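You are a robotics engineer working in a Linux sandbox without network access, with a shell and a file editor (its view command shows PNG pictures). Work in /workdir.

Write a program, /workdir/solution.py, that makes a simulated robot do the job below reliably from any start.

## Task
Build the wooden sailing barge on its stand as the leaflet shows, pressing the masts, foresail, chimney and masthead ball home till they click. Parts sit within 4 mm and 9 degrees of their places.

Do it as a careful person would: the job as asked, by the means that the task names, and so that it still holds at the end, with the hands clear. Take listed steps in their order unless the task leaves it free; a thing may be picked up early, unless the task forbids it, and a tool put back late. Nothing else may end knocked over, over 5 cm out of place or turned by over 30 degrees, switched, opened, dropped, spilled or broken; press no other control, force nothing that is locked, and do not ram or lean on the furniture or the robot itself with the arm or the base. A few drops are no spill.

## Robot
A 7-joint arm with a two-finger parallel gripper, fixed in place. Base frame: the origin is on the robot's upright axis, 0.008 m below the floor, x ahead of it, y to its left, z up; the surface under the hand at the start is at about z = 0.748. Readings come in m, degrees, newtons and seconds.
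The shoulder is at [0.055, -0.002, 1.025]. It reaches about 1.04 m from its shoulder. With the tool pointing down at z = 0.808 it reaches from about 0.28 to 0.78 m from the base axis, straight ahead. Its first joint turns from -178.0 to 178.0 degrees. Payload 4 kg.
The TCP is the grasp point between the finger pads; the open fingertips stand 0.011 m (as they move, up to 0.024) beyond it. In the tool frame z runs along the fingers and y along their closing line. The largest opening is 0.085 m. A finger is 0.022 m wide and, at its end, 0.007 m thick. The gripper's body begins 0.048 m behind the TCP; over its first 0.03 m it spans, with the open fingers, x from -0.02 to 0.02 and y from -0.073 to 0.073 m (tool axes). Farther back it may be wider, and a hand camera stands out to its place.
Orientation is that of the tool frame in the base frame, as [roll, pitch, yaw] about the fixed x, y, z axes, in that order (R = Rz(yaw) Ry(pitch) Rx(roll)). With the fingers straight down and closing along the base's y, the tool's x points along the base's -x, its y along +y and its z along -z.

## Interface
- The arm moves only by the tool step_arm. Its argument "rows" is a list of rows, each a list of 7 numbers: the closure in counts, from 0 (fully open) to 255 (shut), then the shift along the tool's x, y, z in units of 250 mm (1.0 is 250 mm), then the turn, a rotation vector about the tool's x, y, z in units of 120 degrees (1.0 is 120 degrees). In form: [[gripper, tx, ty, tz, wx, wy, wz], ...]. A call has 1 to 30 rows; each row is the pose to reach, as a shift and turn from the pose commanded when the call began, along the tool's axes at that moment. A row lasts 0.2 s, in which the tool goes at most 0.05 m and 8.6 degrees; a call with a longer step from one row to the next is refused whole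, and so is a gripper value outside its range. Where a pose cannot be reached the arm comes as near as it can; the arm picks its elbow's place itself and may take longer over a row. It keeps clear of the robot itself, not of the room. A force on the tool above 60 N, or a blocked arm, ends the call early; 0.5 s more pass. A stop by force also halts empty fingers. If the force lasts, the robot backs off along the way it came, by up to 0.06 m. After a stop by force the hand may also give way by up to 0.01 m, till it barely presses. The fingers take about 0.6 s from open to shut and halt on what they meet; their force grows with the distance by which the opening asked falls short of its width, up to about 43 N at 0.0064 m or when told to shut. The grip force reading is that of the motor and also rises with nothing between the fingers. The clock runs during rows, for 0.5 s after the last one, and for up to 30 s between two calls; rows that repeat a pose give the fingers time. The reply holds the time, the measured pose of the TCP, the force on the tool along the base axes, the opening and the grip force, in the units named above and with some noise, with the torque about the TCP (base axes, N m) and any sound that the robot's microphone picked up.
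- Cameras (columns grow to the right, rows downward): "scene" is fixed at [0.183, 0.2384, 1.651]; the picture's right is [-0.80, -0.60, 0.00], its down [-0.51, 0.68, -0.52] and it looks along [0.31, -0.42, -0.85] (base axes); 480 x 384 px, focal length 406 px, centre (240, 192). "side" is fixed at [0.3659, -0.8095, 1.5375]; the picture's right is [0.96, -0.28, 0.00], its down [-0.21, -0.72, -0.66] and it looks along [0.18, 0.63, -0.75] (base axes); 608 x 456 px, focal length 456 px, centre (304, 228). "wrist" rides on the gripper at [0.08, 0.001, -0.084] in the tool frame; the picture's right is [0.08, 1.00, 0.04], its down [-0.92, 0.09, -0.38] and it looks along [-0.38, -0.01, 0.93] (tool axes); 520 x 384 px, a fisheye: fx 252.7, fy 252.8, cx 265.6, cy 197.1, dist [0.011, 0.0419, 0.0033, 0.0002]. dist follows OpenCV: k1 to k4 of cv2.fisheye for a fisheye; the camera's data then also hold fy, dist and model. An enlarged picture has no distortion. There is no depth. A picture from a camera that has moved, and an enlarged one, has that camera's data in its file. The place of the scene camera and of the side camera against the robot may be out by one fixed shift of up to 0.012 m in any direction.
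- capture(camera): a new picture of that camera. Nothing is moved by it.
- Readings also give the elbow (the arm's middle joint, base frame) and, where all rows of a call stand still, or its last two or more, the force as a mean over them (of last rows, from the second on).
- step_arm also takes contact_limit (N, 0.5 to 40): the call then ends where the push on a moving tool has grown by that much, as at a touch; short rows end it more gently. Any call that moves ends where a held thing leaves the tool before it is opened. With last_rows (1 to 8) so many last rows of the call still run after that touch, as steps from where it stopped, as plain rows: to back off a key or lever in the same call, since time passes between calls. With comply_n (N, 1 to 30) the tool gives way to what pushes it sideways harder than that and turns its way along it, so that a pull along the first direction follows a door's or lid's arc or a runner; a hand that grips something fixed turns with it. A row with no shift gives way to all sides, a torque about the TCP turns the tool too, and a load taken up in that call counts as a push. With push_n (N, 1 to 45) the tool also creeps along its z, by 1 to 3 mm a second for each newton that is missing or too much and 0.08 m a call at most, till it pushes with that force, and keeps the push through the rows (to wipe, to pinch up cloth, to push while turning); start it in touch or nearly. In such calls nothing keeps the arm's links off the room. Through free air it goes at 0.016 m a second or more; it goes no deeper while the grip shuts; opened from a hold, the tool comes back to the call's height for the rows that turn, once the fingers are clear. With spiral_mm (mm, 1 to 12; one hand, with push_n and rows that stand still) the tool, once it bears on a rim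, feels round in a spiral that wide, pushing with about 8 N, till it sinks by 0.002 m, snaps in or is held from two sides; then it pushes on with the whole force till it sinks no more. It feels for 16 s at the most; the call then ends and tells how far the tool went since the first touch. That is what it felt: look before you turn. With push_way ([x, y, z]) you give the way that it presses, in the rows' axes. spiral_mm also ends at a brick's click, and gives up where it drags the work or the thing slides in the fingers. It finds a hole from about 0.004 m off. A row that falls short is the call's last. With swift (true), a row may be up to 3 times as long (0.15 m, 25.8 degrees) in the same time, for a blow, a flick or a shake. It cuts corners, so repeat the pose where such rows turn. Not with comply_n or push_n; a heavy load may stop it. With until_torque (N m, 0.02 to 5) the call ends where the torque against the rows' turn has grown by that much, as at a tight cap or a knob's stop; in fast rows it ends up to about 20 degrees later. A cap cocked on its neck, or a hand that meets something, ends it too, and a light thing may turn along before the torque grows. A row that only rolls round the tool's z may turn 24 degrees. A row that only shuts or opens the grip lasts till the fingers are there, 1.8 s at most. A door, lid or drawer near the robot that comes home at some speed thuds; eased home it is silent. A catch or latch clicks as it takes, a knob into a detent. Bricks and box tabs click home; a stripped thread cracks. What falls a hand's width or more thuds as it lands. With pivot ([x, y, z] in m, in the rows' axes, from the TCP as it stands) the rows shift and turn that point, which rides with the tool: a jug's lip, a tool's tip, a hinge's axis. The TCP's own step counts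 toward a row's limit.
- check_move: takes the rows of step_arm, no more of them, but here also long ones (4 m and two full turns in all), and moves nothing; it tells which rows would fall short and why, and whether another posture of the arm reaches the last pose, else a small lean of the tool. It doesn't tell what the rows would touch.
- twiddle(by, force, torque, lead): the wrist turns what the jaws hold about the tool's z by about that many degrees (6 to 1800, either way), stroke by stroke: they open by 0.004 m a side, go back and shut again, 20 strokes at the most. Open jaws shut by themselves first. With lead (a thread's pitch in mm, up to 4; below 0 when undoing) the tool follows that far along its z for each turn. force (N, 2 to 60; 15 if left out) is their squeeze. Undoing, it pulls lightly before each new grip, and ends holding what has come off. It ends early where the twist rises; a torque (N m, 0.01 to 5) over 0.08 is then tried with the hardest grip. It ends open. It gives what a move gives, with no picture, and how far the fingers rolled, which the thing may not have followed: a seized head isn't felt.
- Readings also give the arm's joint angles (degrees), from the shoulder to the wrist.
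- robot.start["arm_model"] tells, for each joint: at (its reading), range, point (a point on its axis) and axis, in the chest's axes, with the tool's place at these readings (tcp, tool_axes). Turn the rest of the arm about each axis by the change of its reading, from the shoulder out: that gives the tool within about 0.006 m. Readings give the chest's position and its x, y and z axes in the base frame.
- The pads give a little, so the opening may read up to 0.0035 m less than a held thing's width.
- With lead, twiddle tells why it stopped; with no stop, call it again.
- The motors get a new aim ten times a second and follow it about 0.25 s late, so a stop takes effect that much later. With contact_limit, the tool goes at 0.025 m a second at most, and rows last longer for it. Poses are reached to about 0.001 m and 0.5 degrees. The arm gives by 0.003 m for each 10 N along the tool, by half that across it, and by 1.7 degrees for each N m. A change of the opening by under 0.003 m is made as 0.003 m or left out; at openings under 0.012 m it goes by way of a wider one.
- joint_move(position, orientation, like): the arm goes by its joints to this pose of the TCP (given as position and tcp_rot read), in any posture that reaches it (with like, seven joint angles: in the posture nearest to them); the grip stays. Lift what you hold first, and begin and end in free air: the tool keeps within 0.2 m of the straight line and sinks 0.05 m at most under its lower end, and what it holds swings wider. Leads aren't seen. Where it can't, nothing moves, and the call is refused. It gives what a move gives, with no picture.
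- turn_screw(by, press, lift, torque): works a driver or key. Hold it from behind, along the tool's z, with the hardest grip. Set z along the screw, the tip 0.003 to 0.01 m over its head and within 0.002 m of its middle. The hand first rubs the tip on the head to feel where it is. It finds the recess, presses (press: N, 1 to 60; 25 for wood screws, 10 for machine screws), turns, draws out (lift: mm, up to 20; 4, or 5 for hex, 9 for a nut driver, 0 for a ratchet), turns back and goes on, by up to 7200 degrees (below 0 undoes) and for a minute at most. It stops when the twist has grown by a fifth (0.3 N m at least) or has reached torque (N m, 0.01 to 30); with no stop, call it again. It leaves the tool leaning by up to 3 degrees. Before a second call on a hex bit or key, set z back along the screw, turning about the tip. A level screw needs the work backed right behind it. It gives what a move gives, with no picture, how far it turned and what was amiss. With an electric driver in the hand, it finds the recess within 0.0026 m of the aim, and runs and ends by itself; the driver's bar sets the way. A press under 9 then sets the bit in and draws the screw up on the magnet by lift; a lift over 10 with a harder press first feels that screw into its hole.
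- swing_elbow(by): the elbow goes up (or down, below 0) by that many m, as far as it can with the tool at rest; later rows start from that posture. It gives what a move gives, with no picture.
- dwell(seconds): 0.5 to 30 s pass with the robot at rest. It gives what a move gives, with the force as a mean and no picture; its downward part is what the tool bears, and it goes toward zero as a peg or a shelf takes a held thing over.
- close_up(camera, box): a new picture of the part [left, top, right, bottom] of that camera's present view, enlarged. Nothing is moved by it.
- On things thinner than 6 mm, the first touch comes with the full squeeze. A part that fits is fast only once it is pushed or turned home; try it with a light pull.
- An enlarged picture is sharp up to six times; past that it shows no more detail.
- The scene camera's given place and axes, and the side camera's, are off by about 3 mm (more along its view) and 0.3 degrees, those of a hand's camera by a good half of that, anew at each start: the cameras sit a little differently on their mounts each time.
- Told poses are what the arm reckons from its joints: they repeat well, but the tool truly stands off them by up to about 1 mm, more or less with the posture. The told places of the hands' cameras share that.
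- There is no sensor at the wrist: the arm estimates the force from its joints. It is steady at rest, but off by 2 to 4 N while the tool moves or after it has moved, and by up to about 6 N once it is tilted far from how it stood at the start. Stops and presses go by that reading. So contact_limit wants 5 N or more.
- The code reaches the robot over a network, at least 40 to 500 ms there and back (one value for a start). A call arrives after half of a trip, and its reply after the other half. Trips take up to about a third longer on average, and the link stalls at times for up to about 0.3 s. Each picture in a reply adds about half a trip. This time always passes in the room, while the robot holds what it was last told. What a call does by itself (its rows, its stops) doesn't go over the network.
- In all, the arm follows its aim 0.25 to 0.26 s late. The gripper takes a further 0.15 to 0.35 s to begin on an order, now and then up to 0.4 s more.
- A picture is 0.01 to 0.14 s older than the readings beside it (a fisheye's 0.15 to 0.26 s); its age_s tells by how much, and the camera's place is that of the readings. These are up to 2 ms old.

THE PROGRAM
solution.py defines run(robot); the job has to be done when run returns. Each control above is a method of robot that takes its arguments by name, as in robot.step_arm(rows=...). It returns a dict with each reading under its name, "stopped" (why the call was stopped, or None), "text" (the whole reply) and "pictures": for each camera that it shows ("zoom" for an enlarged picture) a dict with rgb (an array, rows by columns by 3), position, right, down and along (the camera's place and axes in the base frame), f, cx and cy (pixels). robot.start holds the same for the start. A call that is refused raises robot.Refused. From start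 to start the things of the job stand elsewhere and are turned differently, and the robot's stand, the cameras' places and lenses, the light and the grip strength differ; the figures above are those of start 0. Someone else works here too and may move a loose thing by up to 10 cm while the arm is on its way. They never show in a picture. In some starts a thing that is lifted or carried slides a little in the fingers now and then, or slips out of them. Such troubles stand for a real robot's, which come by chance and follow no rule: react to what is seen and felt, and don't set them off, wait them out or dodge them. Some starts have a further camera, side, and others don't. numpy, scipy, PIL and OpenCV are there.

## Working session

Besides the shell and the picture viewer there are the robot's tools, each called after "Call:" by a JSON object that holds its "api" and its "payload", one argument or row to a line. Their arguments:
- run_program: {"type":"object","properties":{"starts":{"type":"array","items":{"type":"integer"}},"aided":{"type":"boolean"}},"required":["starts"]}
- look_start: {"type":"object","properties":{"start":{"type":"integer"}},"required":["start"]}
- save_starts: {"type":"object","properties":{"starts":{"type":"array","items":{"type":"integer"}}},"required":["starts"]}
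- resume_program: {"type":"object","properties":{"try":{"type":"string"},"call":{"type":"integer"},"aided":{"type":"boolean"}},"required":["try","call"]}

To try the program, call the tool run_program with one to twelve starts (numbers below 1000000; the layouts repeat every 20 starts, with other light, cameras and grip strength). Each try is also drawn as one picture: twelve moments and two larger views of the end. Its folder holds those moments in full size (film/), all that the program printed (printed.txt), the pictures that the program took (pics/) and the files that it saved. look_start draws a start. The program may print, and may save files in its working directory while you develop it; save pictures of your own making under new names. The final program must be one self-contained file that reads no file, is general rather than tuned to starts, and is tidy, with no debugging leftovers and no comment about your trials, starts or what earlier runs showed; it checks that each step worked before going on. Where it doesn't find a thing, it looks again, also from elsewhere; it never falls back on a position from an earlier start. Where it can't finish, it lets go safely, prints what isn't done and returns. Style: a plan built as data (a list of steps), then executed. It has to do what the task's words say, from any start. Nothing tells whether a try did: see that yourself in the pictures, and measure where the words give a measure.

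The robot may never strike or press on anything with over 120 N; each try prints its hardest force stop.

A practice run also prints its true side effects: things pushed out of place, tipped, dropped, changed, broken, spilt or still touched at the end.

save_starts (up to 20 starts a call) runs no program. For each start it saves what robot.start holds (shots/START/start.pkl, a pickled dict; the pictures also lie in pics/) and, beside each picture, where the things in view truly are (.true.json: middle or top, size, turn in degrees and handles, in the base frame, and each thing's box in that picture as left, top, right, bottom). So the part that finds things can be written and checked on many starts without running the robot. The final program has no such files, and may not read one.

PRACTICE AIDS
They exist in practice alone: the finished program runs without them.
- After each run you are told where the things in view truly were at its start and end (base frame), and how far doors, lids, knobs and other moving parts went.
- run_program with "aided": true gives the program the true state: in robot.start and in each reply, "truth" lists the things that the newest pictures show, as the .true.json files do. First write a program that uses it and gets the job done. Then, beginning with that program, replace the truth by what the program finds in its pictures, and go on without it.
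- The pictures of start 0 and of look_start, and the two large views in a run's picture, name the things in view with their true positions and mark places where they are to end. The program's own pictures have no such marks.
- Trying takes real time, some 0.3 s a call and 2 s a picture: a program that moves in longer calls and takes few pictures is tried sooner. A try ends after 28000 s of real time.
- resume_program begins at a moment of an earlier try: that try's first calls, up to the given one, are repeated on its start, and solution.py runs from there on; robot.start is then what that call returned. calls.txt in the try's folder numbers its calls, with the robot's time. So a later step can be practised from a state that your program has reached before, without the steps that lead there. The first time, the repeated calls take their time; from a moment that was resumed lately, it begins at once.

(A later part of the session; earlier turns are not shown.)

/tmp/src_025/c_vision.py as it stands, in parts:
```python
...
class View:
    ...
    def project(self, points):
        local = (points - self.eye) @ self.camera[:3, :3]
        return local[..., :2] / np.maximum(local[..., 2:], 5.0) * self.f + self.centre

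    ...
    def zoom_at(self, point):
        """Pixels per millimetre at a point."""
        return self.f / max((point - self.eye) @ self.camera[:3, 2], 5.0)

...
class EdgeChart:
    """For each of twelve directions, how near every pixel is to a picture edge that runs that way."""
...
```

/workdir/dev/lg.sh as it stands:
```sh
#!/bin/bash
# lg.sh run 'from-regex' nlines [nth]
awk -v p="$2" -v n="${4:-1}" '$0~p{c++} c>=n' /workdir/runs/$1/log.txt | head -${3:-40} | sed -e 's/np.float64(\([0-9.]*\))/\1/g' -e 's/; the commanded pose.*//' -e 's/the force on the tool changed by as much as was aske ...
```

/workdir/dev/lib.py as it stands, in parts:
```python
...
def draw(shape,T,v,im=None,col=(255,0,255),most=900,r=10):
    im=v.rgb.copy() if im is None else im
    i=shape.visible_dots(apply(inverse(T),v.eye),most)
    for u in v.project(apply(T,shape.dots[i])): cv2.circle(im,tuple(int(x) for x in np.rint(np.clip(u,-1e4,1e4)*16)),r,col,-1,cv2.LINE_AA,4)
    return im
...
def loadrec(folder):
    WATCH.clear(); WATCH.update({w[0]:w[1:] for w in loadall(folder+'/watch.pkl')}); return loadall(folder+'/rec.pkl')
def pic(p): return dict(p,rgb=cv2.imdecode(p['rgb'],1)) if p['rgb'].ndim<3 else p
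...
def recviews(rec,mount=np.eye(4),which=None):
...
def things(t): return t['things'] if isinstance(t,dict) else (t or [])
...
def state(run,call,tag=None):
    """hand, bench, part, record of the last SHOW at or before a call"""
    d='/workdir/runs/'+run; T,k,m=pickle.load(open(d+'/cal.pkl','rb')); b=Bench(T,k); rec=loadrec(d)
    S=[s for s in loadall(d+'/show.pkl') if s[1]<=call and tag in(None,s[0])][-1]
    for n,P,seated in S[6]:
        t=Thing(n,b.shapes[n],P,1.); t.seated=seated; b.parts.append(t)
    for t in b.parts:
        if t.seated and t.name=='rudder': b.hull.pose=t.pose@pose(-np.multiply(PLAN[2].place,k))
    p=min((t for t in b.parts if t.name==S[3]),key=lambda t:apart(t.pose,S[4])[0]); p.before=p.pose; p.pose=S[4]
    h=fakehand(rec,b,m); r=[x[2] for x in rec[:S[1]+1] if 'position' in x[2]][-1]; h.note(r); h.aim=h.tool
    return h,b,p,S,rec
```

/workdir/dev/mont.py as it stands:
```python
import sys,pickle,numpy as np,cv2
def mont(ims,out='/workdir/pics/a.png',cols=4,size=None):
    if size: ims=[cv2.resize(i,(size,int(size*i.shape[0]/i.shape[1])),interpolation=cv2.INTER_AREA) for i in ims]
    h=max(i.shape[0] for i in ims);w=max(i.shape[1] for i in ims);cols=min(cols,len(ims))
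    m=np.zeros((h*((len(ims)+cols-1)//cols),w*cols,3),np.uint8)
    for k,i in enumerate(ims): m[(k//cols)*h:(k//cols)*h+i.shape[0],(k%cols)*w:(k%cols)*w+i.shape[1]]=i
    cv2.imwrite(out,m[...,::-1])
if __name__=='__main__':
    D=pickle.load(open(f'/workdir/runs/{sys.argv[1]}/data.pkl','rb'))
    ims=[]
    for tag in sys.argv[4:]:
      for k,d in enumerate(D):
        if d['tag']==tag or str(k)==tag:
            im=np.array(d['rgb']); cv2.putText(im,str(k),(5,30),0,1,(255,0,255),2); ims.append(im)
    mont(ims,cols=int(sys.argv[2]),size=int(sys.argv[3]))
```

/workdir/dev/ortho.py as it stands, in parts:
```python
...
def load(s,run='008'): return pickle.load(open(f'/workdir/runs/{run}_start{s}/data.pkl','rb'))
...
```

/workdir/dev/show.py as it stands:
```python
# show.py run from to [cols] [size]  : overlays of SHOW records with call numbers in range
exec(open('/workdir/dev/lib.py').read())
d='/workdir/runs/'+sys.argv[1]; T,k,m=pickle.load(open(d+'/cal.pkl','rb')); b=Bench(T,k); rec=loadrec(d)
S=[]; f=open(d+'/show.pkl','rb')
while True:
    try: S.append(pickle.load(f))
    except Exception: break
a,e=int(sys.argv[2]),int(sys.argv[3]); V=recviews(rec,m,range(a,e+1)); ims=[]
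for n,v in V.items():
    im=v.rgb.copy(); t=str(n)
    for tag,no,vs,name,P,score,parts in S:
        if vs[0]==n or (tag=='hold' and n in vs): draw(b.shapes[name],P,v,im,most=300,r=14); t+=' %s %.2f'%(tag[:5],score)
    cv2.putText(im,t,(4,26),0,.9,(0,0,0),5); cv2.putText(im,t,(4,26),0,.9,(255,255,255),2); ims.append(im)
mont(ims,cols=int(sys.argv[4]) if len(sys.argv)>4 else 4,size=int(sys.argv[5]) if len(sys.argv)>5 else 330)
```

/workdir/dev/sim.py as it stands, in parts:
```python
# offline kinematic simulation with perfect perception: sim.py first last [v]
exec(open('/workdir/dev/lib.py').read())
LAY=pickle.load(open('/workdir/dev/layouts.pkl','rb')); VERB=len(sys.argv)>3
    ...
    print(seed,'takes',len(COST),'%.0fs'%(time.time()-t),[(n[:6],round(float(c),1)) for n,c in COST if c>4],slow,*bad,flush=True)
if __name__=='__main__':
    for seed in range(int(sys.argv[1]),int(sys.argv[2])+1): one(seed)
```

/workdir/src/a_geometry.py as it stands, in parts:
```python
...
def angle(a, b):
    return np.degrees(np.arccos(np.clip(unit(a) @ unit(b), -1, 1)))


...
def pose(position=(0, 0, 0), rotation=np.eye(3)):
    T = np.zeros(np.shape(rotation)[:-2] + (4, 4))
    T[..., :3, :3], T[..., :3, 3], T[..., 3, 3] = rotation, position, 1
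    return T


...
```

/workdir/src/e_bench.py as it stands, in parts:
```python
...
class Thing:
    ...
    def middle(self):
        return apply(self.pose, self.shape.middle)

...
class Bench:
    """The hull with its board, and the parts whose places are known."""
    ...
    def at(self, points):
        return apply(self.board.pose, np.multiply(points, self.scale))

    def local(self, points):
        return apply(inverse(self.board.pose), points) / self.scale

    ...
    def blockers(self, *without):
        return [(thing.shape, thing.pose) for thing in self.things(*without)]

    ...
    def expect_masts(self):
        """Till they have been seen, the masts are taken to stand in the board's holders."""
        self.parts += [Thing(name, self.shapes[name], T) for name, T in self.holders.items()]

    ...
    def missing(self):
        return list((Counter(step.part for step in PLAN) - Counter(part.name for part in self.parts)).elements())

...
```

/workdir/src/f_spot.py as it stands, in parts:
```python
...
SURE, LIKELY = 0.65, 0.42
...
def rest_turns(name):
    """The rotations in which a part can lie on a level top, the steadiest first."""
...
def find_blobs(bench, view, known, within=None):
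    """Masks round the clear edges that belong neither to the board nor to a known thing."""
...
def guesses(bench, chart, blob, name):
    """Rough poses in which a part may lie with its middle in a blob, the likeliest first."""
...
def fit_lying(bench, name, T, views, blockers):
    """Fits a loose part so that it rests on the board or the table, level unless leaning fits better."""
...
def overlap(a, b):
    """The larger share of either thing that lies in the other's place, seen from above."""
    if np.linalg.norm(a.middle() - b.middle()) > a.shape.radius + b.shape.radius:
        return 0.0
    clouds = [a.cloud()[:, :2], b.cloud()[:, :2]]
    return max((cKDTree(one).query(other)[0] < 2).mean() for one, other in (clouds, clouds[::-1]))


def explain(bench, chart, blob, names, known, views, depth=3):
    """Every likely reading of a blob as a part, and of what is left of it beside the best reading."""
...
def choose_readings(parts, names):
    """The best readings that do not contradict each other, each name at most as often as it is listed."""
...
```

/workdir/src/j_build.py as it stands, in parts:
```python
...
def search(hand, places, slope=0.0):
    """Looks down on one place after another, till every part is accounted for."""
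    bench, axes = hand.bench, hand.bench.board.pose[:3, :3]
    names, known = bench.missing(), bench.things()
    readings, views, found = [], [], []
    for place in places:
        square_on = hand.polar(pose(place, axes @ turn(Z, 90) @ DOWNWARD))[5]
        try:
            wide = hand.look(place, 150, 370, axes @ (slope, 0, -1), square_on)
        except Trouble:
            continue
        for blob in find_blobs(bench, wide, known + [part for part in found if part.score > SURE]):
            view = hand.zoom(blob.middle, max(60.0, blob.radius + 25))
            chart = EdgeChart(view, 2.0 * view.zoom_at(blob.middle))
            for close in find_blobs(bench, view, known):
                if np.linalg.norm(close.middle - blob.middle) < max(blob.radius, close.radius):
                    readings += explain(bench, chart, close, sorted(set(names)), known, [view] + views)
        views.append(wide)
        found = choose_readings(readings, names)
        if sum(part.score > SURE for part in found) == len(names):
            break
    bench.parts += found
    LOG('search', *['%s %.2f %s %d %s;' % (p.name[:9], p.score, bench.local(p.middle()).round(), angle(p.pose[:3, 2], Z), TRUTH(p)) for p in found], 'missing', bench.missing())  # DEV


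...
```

View /workdir/pics/a.png

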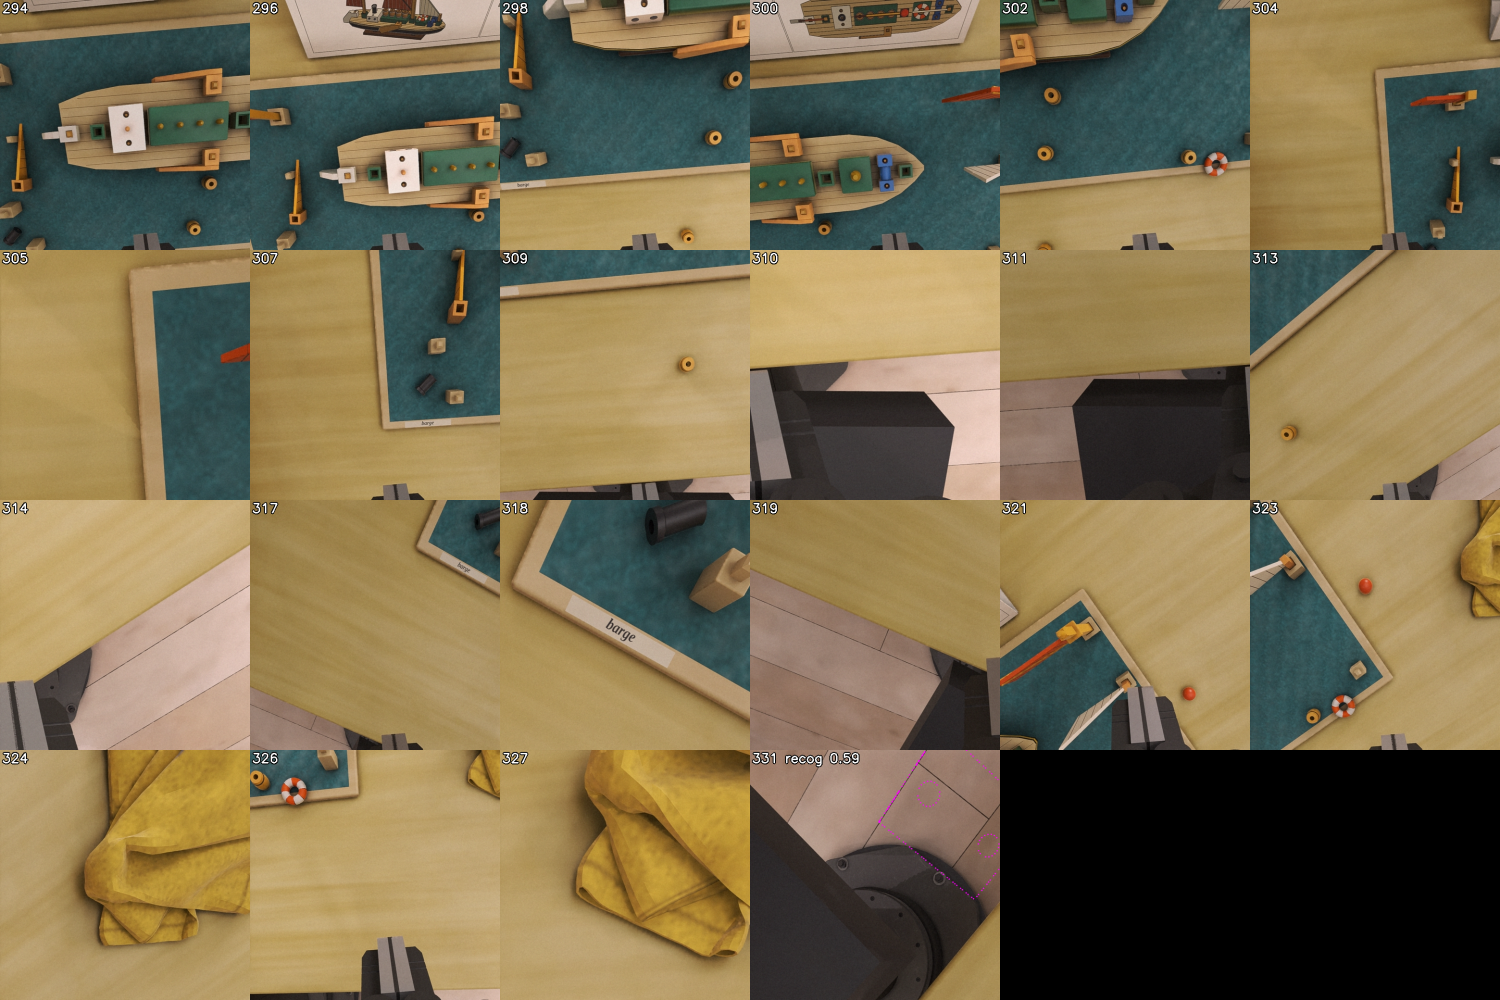

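```bash
cd /workdir; sed -i "s#-e 's/step_arm/sa/'#-e 's/step_arm/sa/' -e 's/hardest press of base.*//' -e 's/stops so far: [0-9]*//' -e 's/, the hardest at [0-9]* N//' -e 's/ mF\\\\[[^]]*\\\\]//'#" dev/lg.sh; grep -v "^  #" runs/026_start7/log.txt | awk '/STEP starboard/{c++} c' | head -24 | cut -c1-220; echo; grep -v "^  #" runs/026_start10/log.txt | head -40 | cut -c1-220
```

```text
STEP starboard leeboard
recognise starboard leeboard 1 score 0.77 moved [-1.26  0.34 -3.36] axis 3.4 up [ 0.44 -0.9   0.03] other 0.49 vs truth 
recognise starboard leeboard 2 score 0.74 moved [-0.05 -0.24  0.13] axis 1.2 up [ 0.43 -0.9   0.01] other 0.00 vs truth 
take starboard leeboard cost 8.38 width 20.94 opening 32.94 polar [ 37. 647. 792.   5.   6.  40.] put [ 44. 458. 783. -26. -22.  28.] axis [-0.3  0.   0.9] tip [-20. -10.   1.]
watch [0. 0. 0.]
hold starboard leeboard [0.64, 0.75] [115, 85] 0.75 slid [-0.37  0.28  1.04] turned [-0.08 -0.13  0.58] vs truth 
recognise starboard leeboard 1 score 0.77 moved [-1.    1.03  0.25] axis 0.6 up [-0.   -0.81  0.58] other 0.00 vs truth 
recognise starboard leeboard 2 score 0.72 moved [-0.45  0.26  0.2 ] axis 0.6 up [-0.   -0.81  0.58] other 0.00 vs truth 
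take starboard leeboard cost 3.01 width 17.10 opening 29.10 polar [ 39. 448. 777.  32.   3. -85.] put [  2. 580. 838.  -2. -22.  -5.] axis [1. 0. 0.] tip [0. 5. 9.]
watch [0. 0. 0.]
hold starboard leeboard [0.9, 0.77] [83, 143] 0.81 slid [ 0.14  0.28 -0.05] turned [ 0.35 -0.22  0.72] vs truth 
host hull [0.85 0.62 0.56] [0.43 0.33 0.  ] boat [-0.25  0.05 -0.  ]
watch [-0.11 -0.15 -0.  ]
hold starboard leeboard [0.85, 0.73] [87, 136] 0.82 slid [ 0.01  0.37 -0.08] turned [0.39 0.6  0.3 ] vs truth 
line_up [-1.19 -0.55 12.44] 0.63
host hull [0.92 0.61 0.63] [-0.29 -0.24 -0.  ] boat [ 0.01 -0.23 -0.  ]
watch [ 0.15 -0.01 -0.  ]
hold starboard leeboard [0.81, 0.65] [85, 136] 0.79 slid [ 0.69  0.15 -0.84] turned [ 0.09  0.64 -0.1 ] vs truth 
line_up [ 0.09 -0.22  0.84] 0.74
insert starboard leeboard off [ 0.15 -0.32  0.21]
host hull [0.93 0.64 0.63] [ 0.09  0.05 -0.  ] boat [-0.04 -0.14 -0.  ]
inspect starboard leeboard 1 0.41 [ 0.13  0.01 -0.3 ] [ 0.81  0.43 -1.23]
host hull [0.92 0.54 0.53] [ 0.07  0.26 -0.  ] boat [-0.31 -0.09 -0.  ]
inspect starboard leeboard 2 0.39 [0.32 0.36 0.24] [ 1.09 -1.19 -0.12]

scene camera 0.71 [ 6.76  6.49 -0.98] [ 0.04 -0.04 -0.02]
hull [ 686.58 -152.72  796.51] scale 0.9673 mount [ 1.41 -0.78 -1.17]
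search topsail 0.92 [-203.   57.  -36.] 5 ; long hatc 0.90 [ -48. -214.  -37.] 8 ; rudder 0.89 [-142. -101.  -28.] 0 ; deck cabi 0.88 [-177. -216.  -37.] 11 ; barrel 0.87 [  27. -304.  -47.] 0 ; windlass 0.86 [  91. -116
recognise topsail 1 score 0.86 moved [ 0.03  0.19 -0.02] axis 0.1 up [0.09 0.   1.  ] other 0.67 vs truth 
recognise topsail 2 score 0.89 moved [-0.06 -0.03  0.05] axis 0.0 up [0.09 0.   1.  ] other 0.69 vs truth 
take topsail cost 3.99 width 14.63 opening 26.63 polar [  1. 720. 794.  -4.  -4. 134.] put [-48. 489. 785.   5.   0. -87.] axis [0. 1. 0.] tip [-0.  0. 20.]
watch [-0.11 -0.02 -0.19]
hold topsail [0.94, 0.78] [209, 138] 0.88 slid [ 0.03 -0.09  0.03] turned [ 0.3   0.26 -0.43] vs truth 
INJECT topsail [ 265.13 -299.55   42.34]
TROUBLE topsail it slipped out of the fingers
STEP port leeboard
recognise port leeboard 1 score 0.89 moved [ 0.24 -0.59 -0.03] axis 0.1 up [-0.37 -0.    0.93] other 0.43 vs truth 
recognise port leeboard 2 score 0.86 moved [-0.38 -0.1   0.06] axis 0.2 up [-0.37 -0.    0.93] other 0.00 vs truth 
take port leeboard cost 1.36 width 23.89 opening 35.89 polar [-37. 550. 780.  15. -16.  43.] put [-14. 687. 827.   0.  -0. 100.] axis [0. 1. 0.] tip [0. 4. 6.]
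watch [-0.04  0.09  0.02]
hold port leeboard [0.79, 0.6] [216, 60] 0.79 slid [-0.25 -0.07 -0.18] turned [0.09 0.92 0.02] vs truth 
host hull [0.74 0.67 0.47] [-0.23  0.19 -0.  ] boat [-0.18 -0.25  0.  ]
watch [ 0.22 -0.16 -0.09]
hold port leeboard [0.91, 0.67] [185, 45] 0.86 slid [-0.1  -0.15 -0.2 ] turned [0.02 0.03 0.18] vs truth 
line_up [ 1.1  -1.22 12.31] 1.00
host hull [0.75 0.68 0.68] [ 0.11 -0.09 -0.  ] boat [-0.09 -0.13  0.  ]
watch [ 0.12 -0.09 -0.09]
hold port leeboard [0.89, 0.78] [186, 45] 0.87 slid [-0.04 -0.21 -0.19] turned [-0.03  0.05  0.25] vs truth 
line_up [ 0.   -0.42  0.08] 0.28
insert port leeboard off [-0.3   0.04  0.31]
host hull [0.75 0.47 0.47] [ 0.01 -0.13 -0.  ] boat [ 0.04 -0.12  0.  ]
inspect port leeboard 1 0.85 [ 0.1  -0.04  0.78] [-1.17 -2.37 -0.6 ]
STEP starboard leeboard
recognise starboard leeboard 1 score 0.47 moved [-20.61  -0.32  -8.42] axis 0.1 up [-1.  0.  0.] other 0.43 vs truth 
recognise starboard leeboard 2 score 0.33 moved [-0.05 -0.   -0.01] axis 0.1 up [-1.  0.  0.] other 0.00 vs truth 
TROUBLE starboard leeboard it is no longer where it was
search topsail 0.85 [ 293. -292.  -53.] 89 ; starboard 0.52 [ 252. -261.  -20.] 91 ; missing []
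recognise starboard leeboard 1 score 0.28 moved [-0.5  -1.43 -0.43] axis 5.2 up [-1.  0.  0.] other 0.00 vs truth 
TROUBLE starboard leeboard it is no longer where it was
search deck cabi 0.92 [-176. -216.  -37.] 11 ; rudder 0.91 [-142. -101.  -28.] 0 ; short hat 0.90 [ 111. -316.  -44.] 0 ; long hatc 0.88 [ -48. -214.  -38.] 8 ; lifebuoy 0.87 [ 271. -185.  -44.] 0 ; barrel 0.87 [ 206. -2
recognise starboard leeboard 1 score 0.43 moved [ -7.    -1.35 -28.13] axis 59.9 up [-0.36 -0.1   0.93] other 0.08 vs truth 
recognise starboard leeboard 2 score 0.36 moved [ 0.9  -0.04 -0.92] axis 5.2 up [-0.44 -0.12  0.89] other 0.00 vs truth 
TROUBLE starboard leeboard it is no longer where it was
search starboard 0.52 [-290. -209.  -20.] 91 ; missing []
recognise starboard leeboard 1 score 0.31 moved [ 2.25 -0.62 -0.49] axis 7.8 up [-0.99  0.1   0.1 ] other 0.00 vs truth 
```

```bash
cd /workdir && grep -m1 "^search" runs/026_start10/log.txt; grep -n "inspect starboard leeboard [12]" -B4 runs/026_start7/log.txt | grep close_up | head -3; grep -n "^search" -B3 -m1 runs/026_start10/log.txt | cut -c1-50; grep -n "^hull" -B3 -m1 runs/026_start10/log.txt | cut -c1-50; cat src/c_vision.py
```

```text
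search topsail 0.92 [-203.   57.  -36.] 5 ; long hatc 0.90 [ -48. -214.  -37.] 8 ; rudder 0.89 [-142. -101.  -28.] 0 ; deck cabi 0.88 [-177. -216.  -37.] 11 ; barrel 0.87 [  27. -304.  -47.] 0 ; windlass 0.86 [  91. -116.  -40.] 0 ; barrel 0.86 [ 205. -227.  -46.] 2 ; port leeb 0.85 [ 194. -141.  -41.] 21 ; lifebuoy 0.83 [ 271. -185.  -44.] 0 ; short hat 0.83 [ 110. -316.  -44.] 0 ; barrel 0.81 [ 388. -163.  -46.] 6 ; barrel 0.79 [-134. -168.  -38.] 0 ; masthead  0.73 [  47. -188.  -40.] 0 ; chimney 0.72 [-372.  -74.  -51.] 86 ; starboard 0.51 [-299. -183.  -12.] 90 ; missing []
236-  #183 close_up wrist
240-  #185 close_up wrist
79-  #77 close_up wrist
80-  #78 close_up wrist
81-  #79 close_up wrist
82:search topsail 0.92 [-203.   57.  -36.] 5 ; lon
20-  #20 step_arm 13  t 49.10 [ 450.2  -87.7 1040.
21-  #21 close_up scene
22-scene camera 0.71 [ 6.76  6.49 -0.98] [ 0.04 -0
23:hull [ 686.58 -152.72  796.51] scale 0.9673 mou
# ---------------------------------------------------------------- pictures and edge fitting

Match = namedtuple("Match", "index normal offset strength rising miss")


def camera_pose(picture):
    axes = np.array([picture["right"], picture["down"], picture["along"]], float).T
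    return pose(np.array(picture["position"]) * 1000, Rotation.from_matrix(axes).as_matrix())


class View:
    """An undistorted picture, with the camera's pose and the tool's pose when it was taken."""

    def __init__(self, picture, tool, mount=np.eye(4)):
        self.told, self.tool = camera_pose(picture), tool
        self.remount(mount)
        self.f = picture["f"]
        self.centre = np.array([picture["cx"], picture["cy"]]) - 0.5
        self.rgb = np.asarray(picture["rgb"])
        self.size = np.array(self.rgb.shape[1::-1])
        self.smooth = cv2.GaussianBlur(self.rgb.astype(np.float32), (0, 0), 1.0)
        self.covered = np.zeros(self.rgb.shape[:2], np.uint8)

    def remount(self, mount):
        """Corrects the camera's told pose by a small motion in the tool's frame."""
        self.camera = self.tool @ mount @ inverse(self.tool) @ self.told
        self.eye = self.camera[:3, 3]

    def project(self, points):
        local = (points - self.eye) @ self.camera[:3, :3]
        return local[..., :2] / np.maximum(local[..., 2:], 5.0) * self.f + self.centre

    def rays(self, pixels):
        flat = (np.asarray(pixels, float) - self.centre) / self.f
        return unit(np.concatenate([flat, np.ones_like(flat[..., :1])], -1) @ self.camera[:3, :3].T)

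    def on_level(self, pixels, z):
        rays = self.rays(pixels)
        return self.eye + rays * (z - self.eye[2]) / np.minimum(rays[..., 2:], -0.02)

    def zoom_at(self, point):
        """Pixels per millimetre at a point."""
        return self.f / max((point - self.eye) @ self.camera[:3, 2], 5.0)

    def shows(self, pixels, border=4):
        inside = ((pixels > border) & (pixels < self.size - 1 - border)).all(-1)
        return inside & (self.pick(self.covered, pixels) == 0)

    def pick(self, image, pixels):
        at = np.clip(np.rint(pixels).astype(int), 0, self.size - 1)
        return image[at[..., 1], at[..., 0]]

    def paint(self, mask, solids, grow=0):
        for corners in solids:
            outline = cv2.convexHull(np.rint(self.project(corners)).astype(np.int32))
            cv2.fillConvexPoly(mask, outline, 1)
            if grow:
                cv2.polylines(mask, [outline], True, 1, 2 * int(grow) + 1)
        return mask


def in_sight(points, view, blockers):
    """Which points lie in the picture, and behind none of the blockers (pairs of shape and pose)."""
    keep = view.shows(view.project(points))
    sight = unit(points - view.eye)
    for other, at in blockers:
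        offset = apply(at, other.middle) - view.eye
        test = keep & (offset @ offset - (sight @ offset) ** 2 < other.radius ** 2)
        if test.any():
            keep[test] = ~other.hides(apply(inverse(at), points[test]), apply(inverse(at), view.eye))
    return keep


def match_edges(shape, T, view, reach, most=400, blockers=()):
    """Looks across each visible model edge, up to reach mm, for the likeliest edge in the picture."""
    index = shape.visible_dots(apply(inverse(T), view.eye), most)
    points = apply(T, shape.dots[index])
    keep = in_sight(points, view, blockers)
    index, points = index[keep], points[keep]
    if len(index) < 5:
        return None
    pixels = view.project(points)
    along = unit(view.project(points + 0.1 * shape.tangents[index] @ T[:3, :3].T) - pixels)
    normal = along[:, ::-1] * (1, -1)
    span = int(np.clip(reach * view.zoom_at(points.mean(0)), 3, 40))
    steps = np.arange(-span - 2, span + 3)
    grid = (pixels[:, None, None] + steps[:, None] * normal[:, None, None]
            + np.array([-2, 0, 2])[:, None, None] * along[:, None, None]).astype(np.float32)
    strips = cv2.remap(view.smooth, grid.reshape(len(index), -1, 2), None, cv2.INTER_LINEAR,
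                       borderMode=cv2.BORDER_REPLICATE).reshape(len(index), 3, -1, 3)
    profile = strips.mean(1)
    change = (profile[:, 2:] - profile[:, :-2]) / 2
    across = np.linalg.norm(change, axis=2)
    aslant = np.linalg.norm(strips[:, 2, 2:-2] - strips[:, 0, 2:-2], axis=2) / 4
    middle = across[:, 1:-1]
    peak = (middle >= across[:, :-2]) & (middle >= across[:, 2:]) & (aslant < 0.45 * middle + 0.3)
    merit = np.where(peak, middle / (middle + 6.0), 0) * np.exp(-0.8 * (steps[2:-2] / span) ** 2)
    rows, best = np.arange(len(index)), merit.argmax(1)
    before, top, after = (across[rows, best + k] for k in range(3))
    miss = best - span + np.clip((before - after) / (2 * (before - 2 * top + after) - 1e-6), -0.5, 0.5)
    strength = np.where(peak[rows, best] & view.shows(pixels + miss[:, None] * normal), top, 0)
    return Match(index, normal, (pixels * normal).sum(1) + miss, strength,
                 np.sign(change[rows, best].sum(1)), miss)


def edge_errors(shape, T, view, match):
    """The matched dots, their distances from their picture edges, and how those grow as the dots move."""
    points = apply(T, shape.dots[match.index])
    local = (points - view.eye) @ view.camera[:3, :3]
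    flat = local[:, :2] / local[:, 2:]
    error = ((flat * view.f + view.centre) * match.normal).sum(1) - match.offset
    slope = np.c_[match.normal, -(flat * match.normal).sum(1)] * view.f / local[:, 2:]
    return points, error, slope @ view.camera[:3, :3].T


def edge_weights(match, error, tolerance):
    return match.strength ** 2 / (match.strength ** 2 + 6.0) / (1 + (error / tolerance) ** 2) ** 2


def trust(shift, tilt, axes=np.eye(3)):
    """How firmly a pose is known beforehand: spreads in mm and degrees along and about the given axes."""
    weight = np.zeros((6, 6))
    weight[:3, :3] = axes / np.square(np.broadcast_to(shift, 3)) @ axes.T
    weight[3:, 3:] = axes / np.square(np.radians(np.broadcast_to(tilt, 3))) @ axes.T
    return weight


def fit_pose(shape, T, views, prior, reaches=(3.0, 1.5, 0.8), anchor=None, pivot=None, most=300, blockers=()):
    """Moves a shape till its edges lie on those of the pictures; the prior ties it to the anchor pose."""
    anchor = T if anchor is None else anchor
    pivot = shape.middle if pivot is None else pivot
    for reach in reaches:
        matches = [(view, match_edges(shape, T, view, reach, most, blockers)) for view in views]
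        for narrowing in (1.0, 0.6, 0.35):
            centre = apply(T, pivot)
            away = np.r_[centre - apply(anchor, pivot), cv2.Rodrigues(T[:3, :3] @ anchor[:3, :3].T)[0].ravel()]
            matrix, pull = prior.copy(), prior @ away
            for view, match in matches:
                if match is not None:
                    points, error, slope = edge_errors(shape, T, view, match)
                    tolerance = max(1.2, reach * narrowing * view.zoom_at(centre))
                    weight = edge_weights(match, error, tolerance) * min(1, 60 / len(error)) / tolerance
                    rows = np.c_[slope, np.cross(points - centre, slope)]
                    matrix += rows.T * weight @ rows
                    pull += rows.T @ (weight * error)
            step = -np.linalg.solve(matrix, pull)
            T = shifted(turned_about(T, centre, cv2.Rodrigues(step[3:])[0]), step[:3])
    return T


def edge_support(shape, T, views, blockers=()):
    """The share of a shape's visible edges that the pictures bear out."""
    found = []
    for view in views:
        match = match_edges(shape, T, view, 0.6, 300, blockers)
        if match is not None:
            tolerance = max(1.3, 0.45 * view.zoom_at(apply(T, shape.middle)))
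            found.append(match.strength ** 2 / (match.strength ** 2 + 3.0) * np.exp(-(match.miss / tolerance) ** 4))
    return float(np.concatenate(found).mean()) if found else 0.0


class EdgeChart:
    """For each of twelve directions, how near every pixel is to a picture edge that runs that way."""

    def __init__(self, view, spread):
        self.view = view
        across, down = (cv2.Sobel(view.smooth, cv2.CV_32F, *order) for order in ((1, 0), (0, 1)))
        edges = cv2.Canny(np.int16(across), np.int16(down), 18, 40, L2gradient=True) > 0
        heading = np.arctan2(2 * (across * down).sum(2), (across ** 2 - down ** 2).sum(2)) / (2 * np.pi) * 12
        self.nearness = np.array([
            np.exp(-(cv2.distanceTransform(np.uint8(~(edges & (abs((heading - k + 6) % 12 - 6) < 1.3))),
                                           cv2.DIST_L2, 3).clip(0, 5 * spread) / spread) ** 2) for k in range(12)])
        self.nearness[:, view.covered > 0] = 0.3
        self.nearness = np.uint8(self.nearness * 255)

    def scores(self, shape, T, shifts, most):
        """How near a shape's edges come to the picture's, for each of some shifts."""
        view = self.view
        index = shape.visible_dots(apply(inverse(T), view.eye), most)
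        points = apply(T, shape.dots[index])
        pixels = view.project(points)
        along = view.project(points + 0.1 * shape.tangents[index] @ T[:3, :3].T) - pixels
        heading = np.rint(np.arctan2(along[:, 0], -along[:, 1]) / np.pi * 12).astype(int) % 12
        middle = points.mean(0)
        cells, offsets = (np.rint(p).astype(int) @ (1, view.size[0])
                          for p in (pixels, view.project(middle + shifts) - view.project(middle)))
        return self.nearness.take((cells + heading * view.size.prod())[:, None] + offsets, mode="clip").mean(0) / 255


def best_shift(charts, shape, T, shifts, most=90):
    """The score and pose of the shift that brings a shape's edges nearest to those of some pictures."""
    scores = np.mean([chart.scores(shape, T, shifts, most) for chart in charts], 0)
    return scores.max(), shifted(T, shifts[scores.argmax()])
```

```bash
cd /workdir && python3 dev/show.py 026_start10 22 79 9 165; cp pics/a.png pics/b.png; python3 dev/show.py 026_start7 183 185 2 500
```

```text
(no output)
```

View /workdir/pics/a.png

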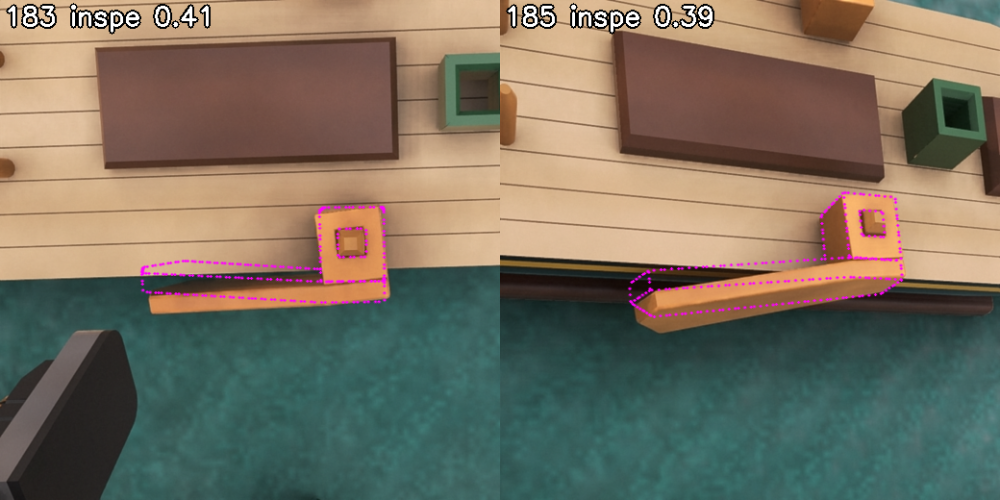

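View /workdir/pics/b.png

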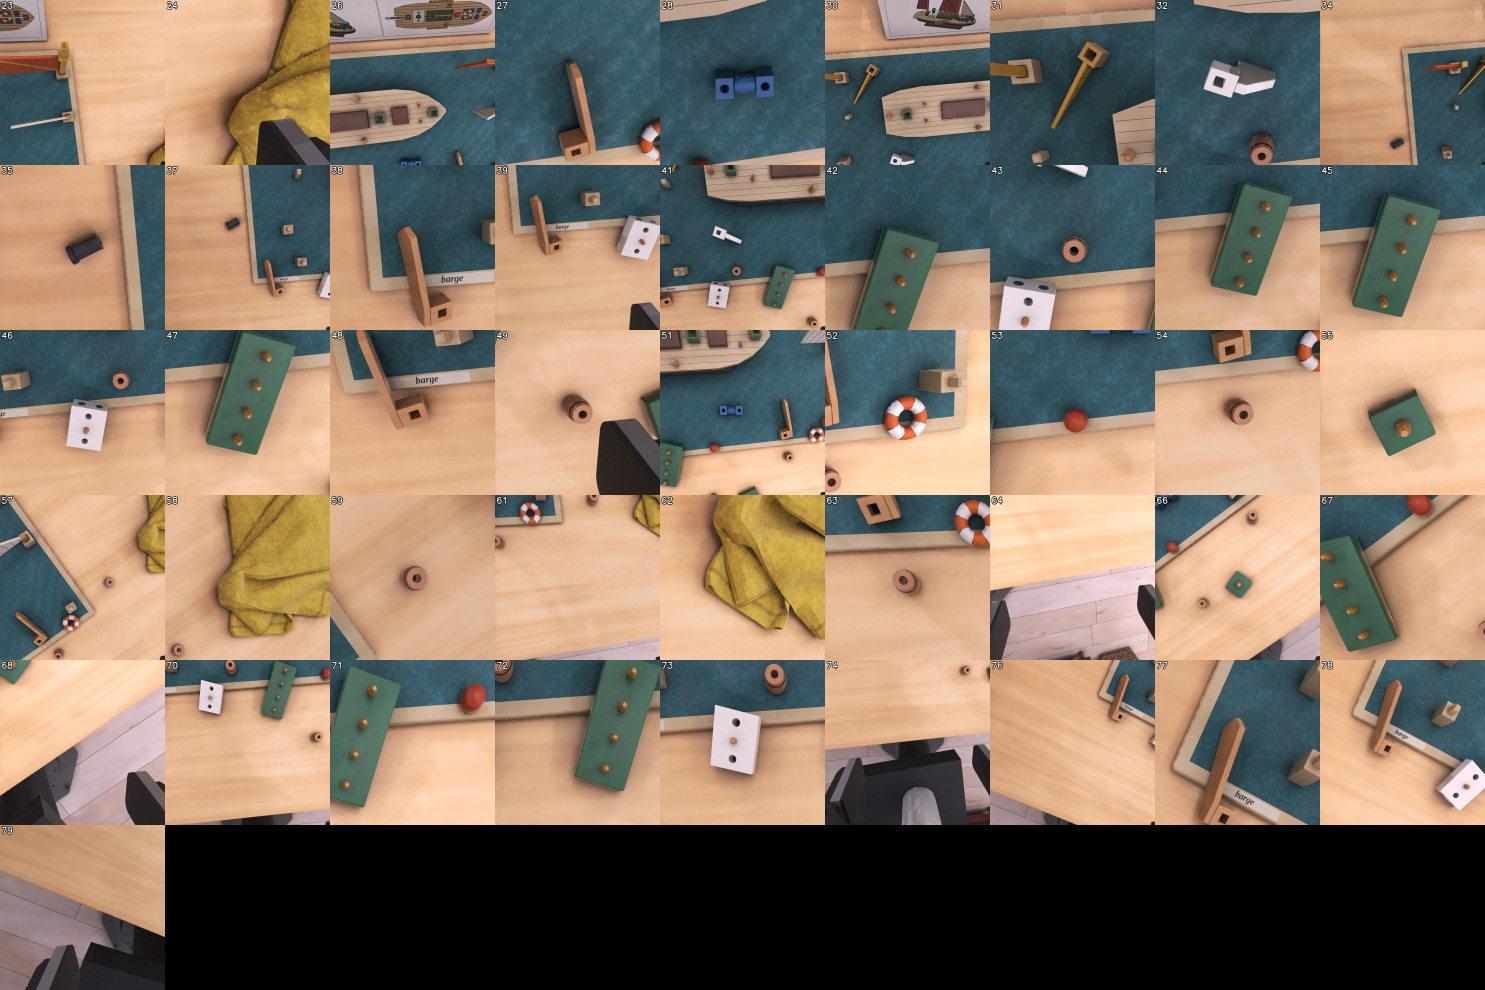

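```bash
cd /workdir && ls dev; ls runs | sed 's/_start/ /' | awk '{a[$1]=a[$1]" "$2} END{for(k in a) print k":"a[k]}' | sort | tail -14; du -sh runs; df -h . | tail -1; head -c 1500 dev/surv*.py 2>/dev/null
```

```text
cal.pkl
clicks.py
collect_base.py
colours.py
ed.py
exp.sh
fit_ball.py
fit_ball2.py
fit_barrel.py
fit_hull.py
fit_parts.py
fit_stand.py
holds.py
inject.py
layouts.pkl
leaf.py
lg.sh
lib.py
mk_layouts.py
mont.py
ortho.py
p_press.py
par_barrel.json
par_board.json
par_buoy.json
par_cabin.json
par_chimney.json
par_fore.json
par_hull.json
par_lee.json
par_longh.json
par_mainm.json
par_rudder.json
par_shorth.json
par_smallm.json
par_topsail.json
par_windlass.json
pm.py
poses.pkl
poses_all.pkl
prof.py
rec.py
show.py
sim.py
simmast.py
stat.py
sub.py
t_board.py
t_hold.py
t_plan.py
t_spot.py
t_un.py
t_v.py
why.py
x_survey.py
013: 0 10 11 13 2 6 8 9
014: 10 11 12 15 2 6 8 9
015: 9
016: 9
017: 10
018: 40 41 43 44 45 47 49 50 53 54 56 57
019: 41
020: 41
021: 41
022: 45
023: 41
024: 45
025: 42 46 48 51 52 55 58 59 61 65 70 77
026: 0 1 10 12 16 2 3 4 5 6 7 9
11G	runs
/dev/vda        252G   13G   69G  15% /
```

```bash
cd /workdir && cat > dev/replay.py <<'EOF'
# replay.py run... : re-runs the first survey on its recorded pictures; prints weakest scores
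exec(open('/workdir/dev/lib.py').read())
import re
def survey_views(run):
    d='/workdir/runs/'+run; T,k,m=pickle.load(open(d+'/cal.pkl','rb')); L=open(d+'/log.txt').read()
    a=int(re.findall(r'#(\d+)',L[:L.index('\nhull ')])[-1])+1; e=int(re.findall(r'#(\d+)',L[:L.index('\nsearch ')])[-1])
    f=open(d+'/rec.pkl','rb'); rec=[pickle.load(f) for _ in range(e+1)]
    V=recviews(rec,m,range(a,e+1)); groups=[]
    for n,v in V.items():
        if rec[n-1][0]!='close_up': groups.append([v])
        elif abs(v.f-groups[-1][0].f)<3 and len(groups[-1])==1: groups[-1]=[v]
        else: groups[-1].append(v)
    b=Bench(T,k); b.expect_masts(); return b,groups
def replay(run):
    bench,groups=survey_views(run); names,known=bench.missing(),bench.things(); readings,views,found=[],[],[]
    for wide,*zooms in groups:
        for blob in find_blobs(bench,wide,known+[p for p in found if p.score>SURE]):
            if not zooms: continue
            view=min(zooms,key=lambda v:np.linalg.norm(v.project(blob.middle)-v.size/2))
            if np.linalg.norm(view.project(blob.middle)-view.size/2)>150: continue
            chart=EdgeChart(view,2.0*view.zoom_at(blob.middle))
            for close in find_blobs(bench,view,known):
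                if np.linalg.norm(close.middle-blob.middle)<max(blob.radius,close.radius):
                    readings+=explain(bench,chart,close,sorted(set(names)),known,[view]+views)
        views.append(wide); found=choose_readings(readings,names)
        if sum(p.score>SURE for p in found)==len(names): break
    return bench,found,readings,names
if __name__=='__main__':
  for run in sys.argv[1:]:
    t=time.time(); b,found,readings,names=replay(run)
    false=[r for r in readings if all(overlap(r,p)<0.2 for p in found)]; w=max(false,key=lambda r:r.score) if false else None
    print(run,'%ds'%(time.time()-t),len(found),'of',len(names),*['%s %.2f %s %d;'%(p.name[:9],p.score,b.local(p.middle()).round(),angle(p.pose[:3,2],Z)) for p in found[-2:]],'| false',w and ('%s %.2f %s'%(w.name[:9],w.score,b.local(w.middle()).round())),flush=True)
EOF
cat > /tmp/t.py <<'EOF'
__name__='x'
exec(open('/workdir/dev/replay.py').read())
b,groups=survey_views('026_start10'); V={v.n:v for g in groups for v in g}; ims=[]
name='starboard leeboard'
print([r[2].round(2) for r in rest_turns(name)])
for n in (38,39,48,77,78):
    v=V[n]; chart=EdgeChart(v,2*v.zoom_at(b.at((-300,-200,-40))))
    for blob in find_blobs(b,v,b.things()):
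        G=guesses(b,chart,blob,name); F=[fit_lying(b,name,T,[v],b.blockers()) for T in G]
        print(n,b.local(blob.middle).round(),round(blob.radius),[(round(f.score,2),T[2,:3].round(1).tolist()) for f,T in zip(F,G)])
        im=v.rgb.copy(); im[~blob.mask]//=2
        for T in G[:2]: draw(b.shapes[name],T,v,im)
        ims.append(im)
mont(ims,cols=4,size=330)
EOF
python3 /tmp/t.py
```

```text
[array([0., 1., 0.]), array([ 0.3 ,  0.  , -0.95]), array([ 0.31, -0.95, -0.  ]), array([-0.37,  0.  ,  0.93]), array([ 0.  , -0.81,  0.58]), array([-1.,  0.,  0.])]
38 [-304. -172.  -41.] 22 [(np.float64(0.51), [-1.0, 0.0, 0.0]), (np.float64(0.45), [-0.4, 0.0, 0.9]), (np.float64(0.26), [-1.0, 0.0, 0.0]), (np.float64(0.3), [0.3, 0.0, -1.0]), (np.float64(0.24), [0.3, -1.0, -0.0])]
38 [-294. -213.  -41.] 19 []
39 [-304. -172.  -41.] 23 [(np.float64(0.47), [-1.0, 0.0, 0.0]), (np.float64(0.42), [-0.4, 0.0, 0.9]), (np.float64(0.23), [-1.0, 0.0, 0.0]), (np.float64(0.4), [0.3, -1.0, -0.0]), (np.float64(0.31), [0.3, -1.0, -0.0])]
39 [-174. -189.  -41.] 17 []
39 [-179. -222.  -41.] 32 [(np.float64(0.28), [0.3, -1.0, -0.0]), (np.float64(0.3), [-0.4, 0.0, 0.9])]
39 [-168. -207.  -41.] 4 []
39 [-294. -213.  -41.] 19 []
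39 [-173. -223.  -41.] 5 []
48 [-308. -172.  -41.] 25 [(np.float64(0.33), [-1.0, 0.0, 0.0]), (np.float64(0.41), [0.0, -0.8, 0.6]), (np.float64(0.24), [-0.4, 0.0, 0.9]), (np.float64(0.4), [0.3, -1.0, -0.0]), (np.float64(0.34), [0.3, 0.0, -1.0])]
48 [-290. -214.  -41.] 19 []
77 [-302. -173.  -41.] 30 [(np.float64(0.36), [-1.0, 0.0, 0.0]), (np.float64(0.39), [-0.4, 0.0, 0.9]), (np.float64(0.38), [0.3, -1.0, -0.0]), (np.float64(0.32), [0.0, -0.8, 0.6]), (np.float64(0.22), [0.0, 1.0, 0.0])]
77 [-292. -216.  -41.] 19 []
78 [-303. -168.  -41.] 25 [(np.float64(0.32), [-1.0, 0.0, 0.0]), (np.float64(0.39), [-0.4, 0.0, 0.9]), (np.float64(0.31), [0.0, -0.8, 0.6]), (np.float64(0.27), [0.3, -1.0, -0.0]), (np.float64(0.19), [0.0, 1.0, 0.0])]
78 [-278. -209.  -41.] 35 [(np.float64(0.31), [0.0, -0.8, 0.6]), (np.float64(0.2), [-0.4, 0.0, 0.9]), (np.float64(0.32), [-1.0, 0.0, 0.0]), (np.float64(0.18), [-1.0, 0.0, 0.0]), (np.float64(0.31), [0.0, -0.8, 0.6])]
78 [-276. -197.  -41.] 9 []
78 [-178. -223.  -41.] 31 [(np.float64(0.2), [0.3, -1.0, -0.0]), (np.float64(0.2), [0.0, 1.0, 0.0]), (np.float64(0.14), [-1.0, 0.0, 0.0])]
78 [-170. -216.  -41.] 4 []
78 [-178. -231.  -41.] 4 []
```

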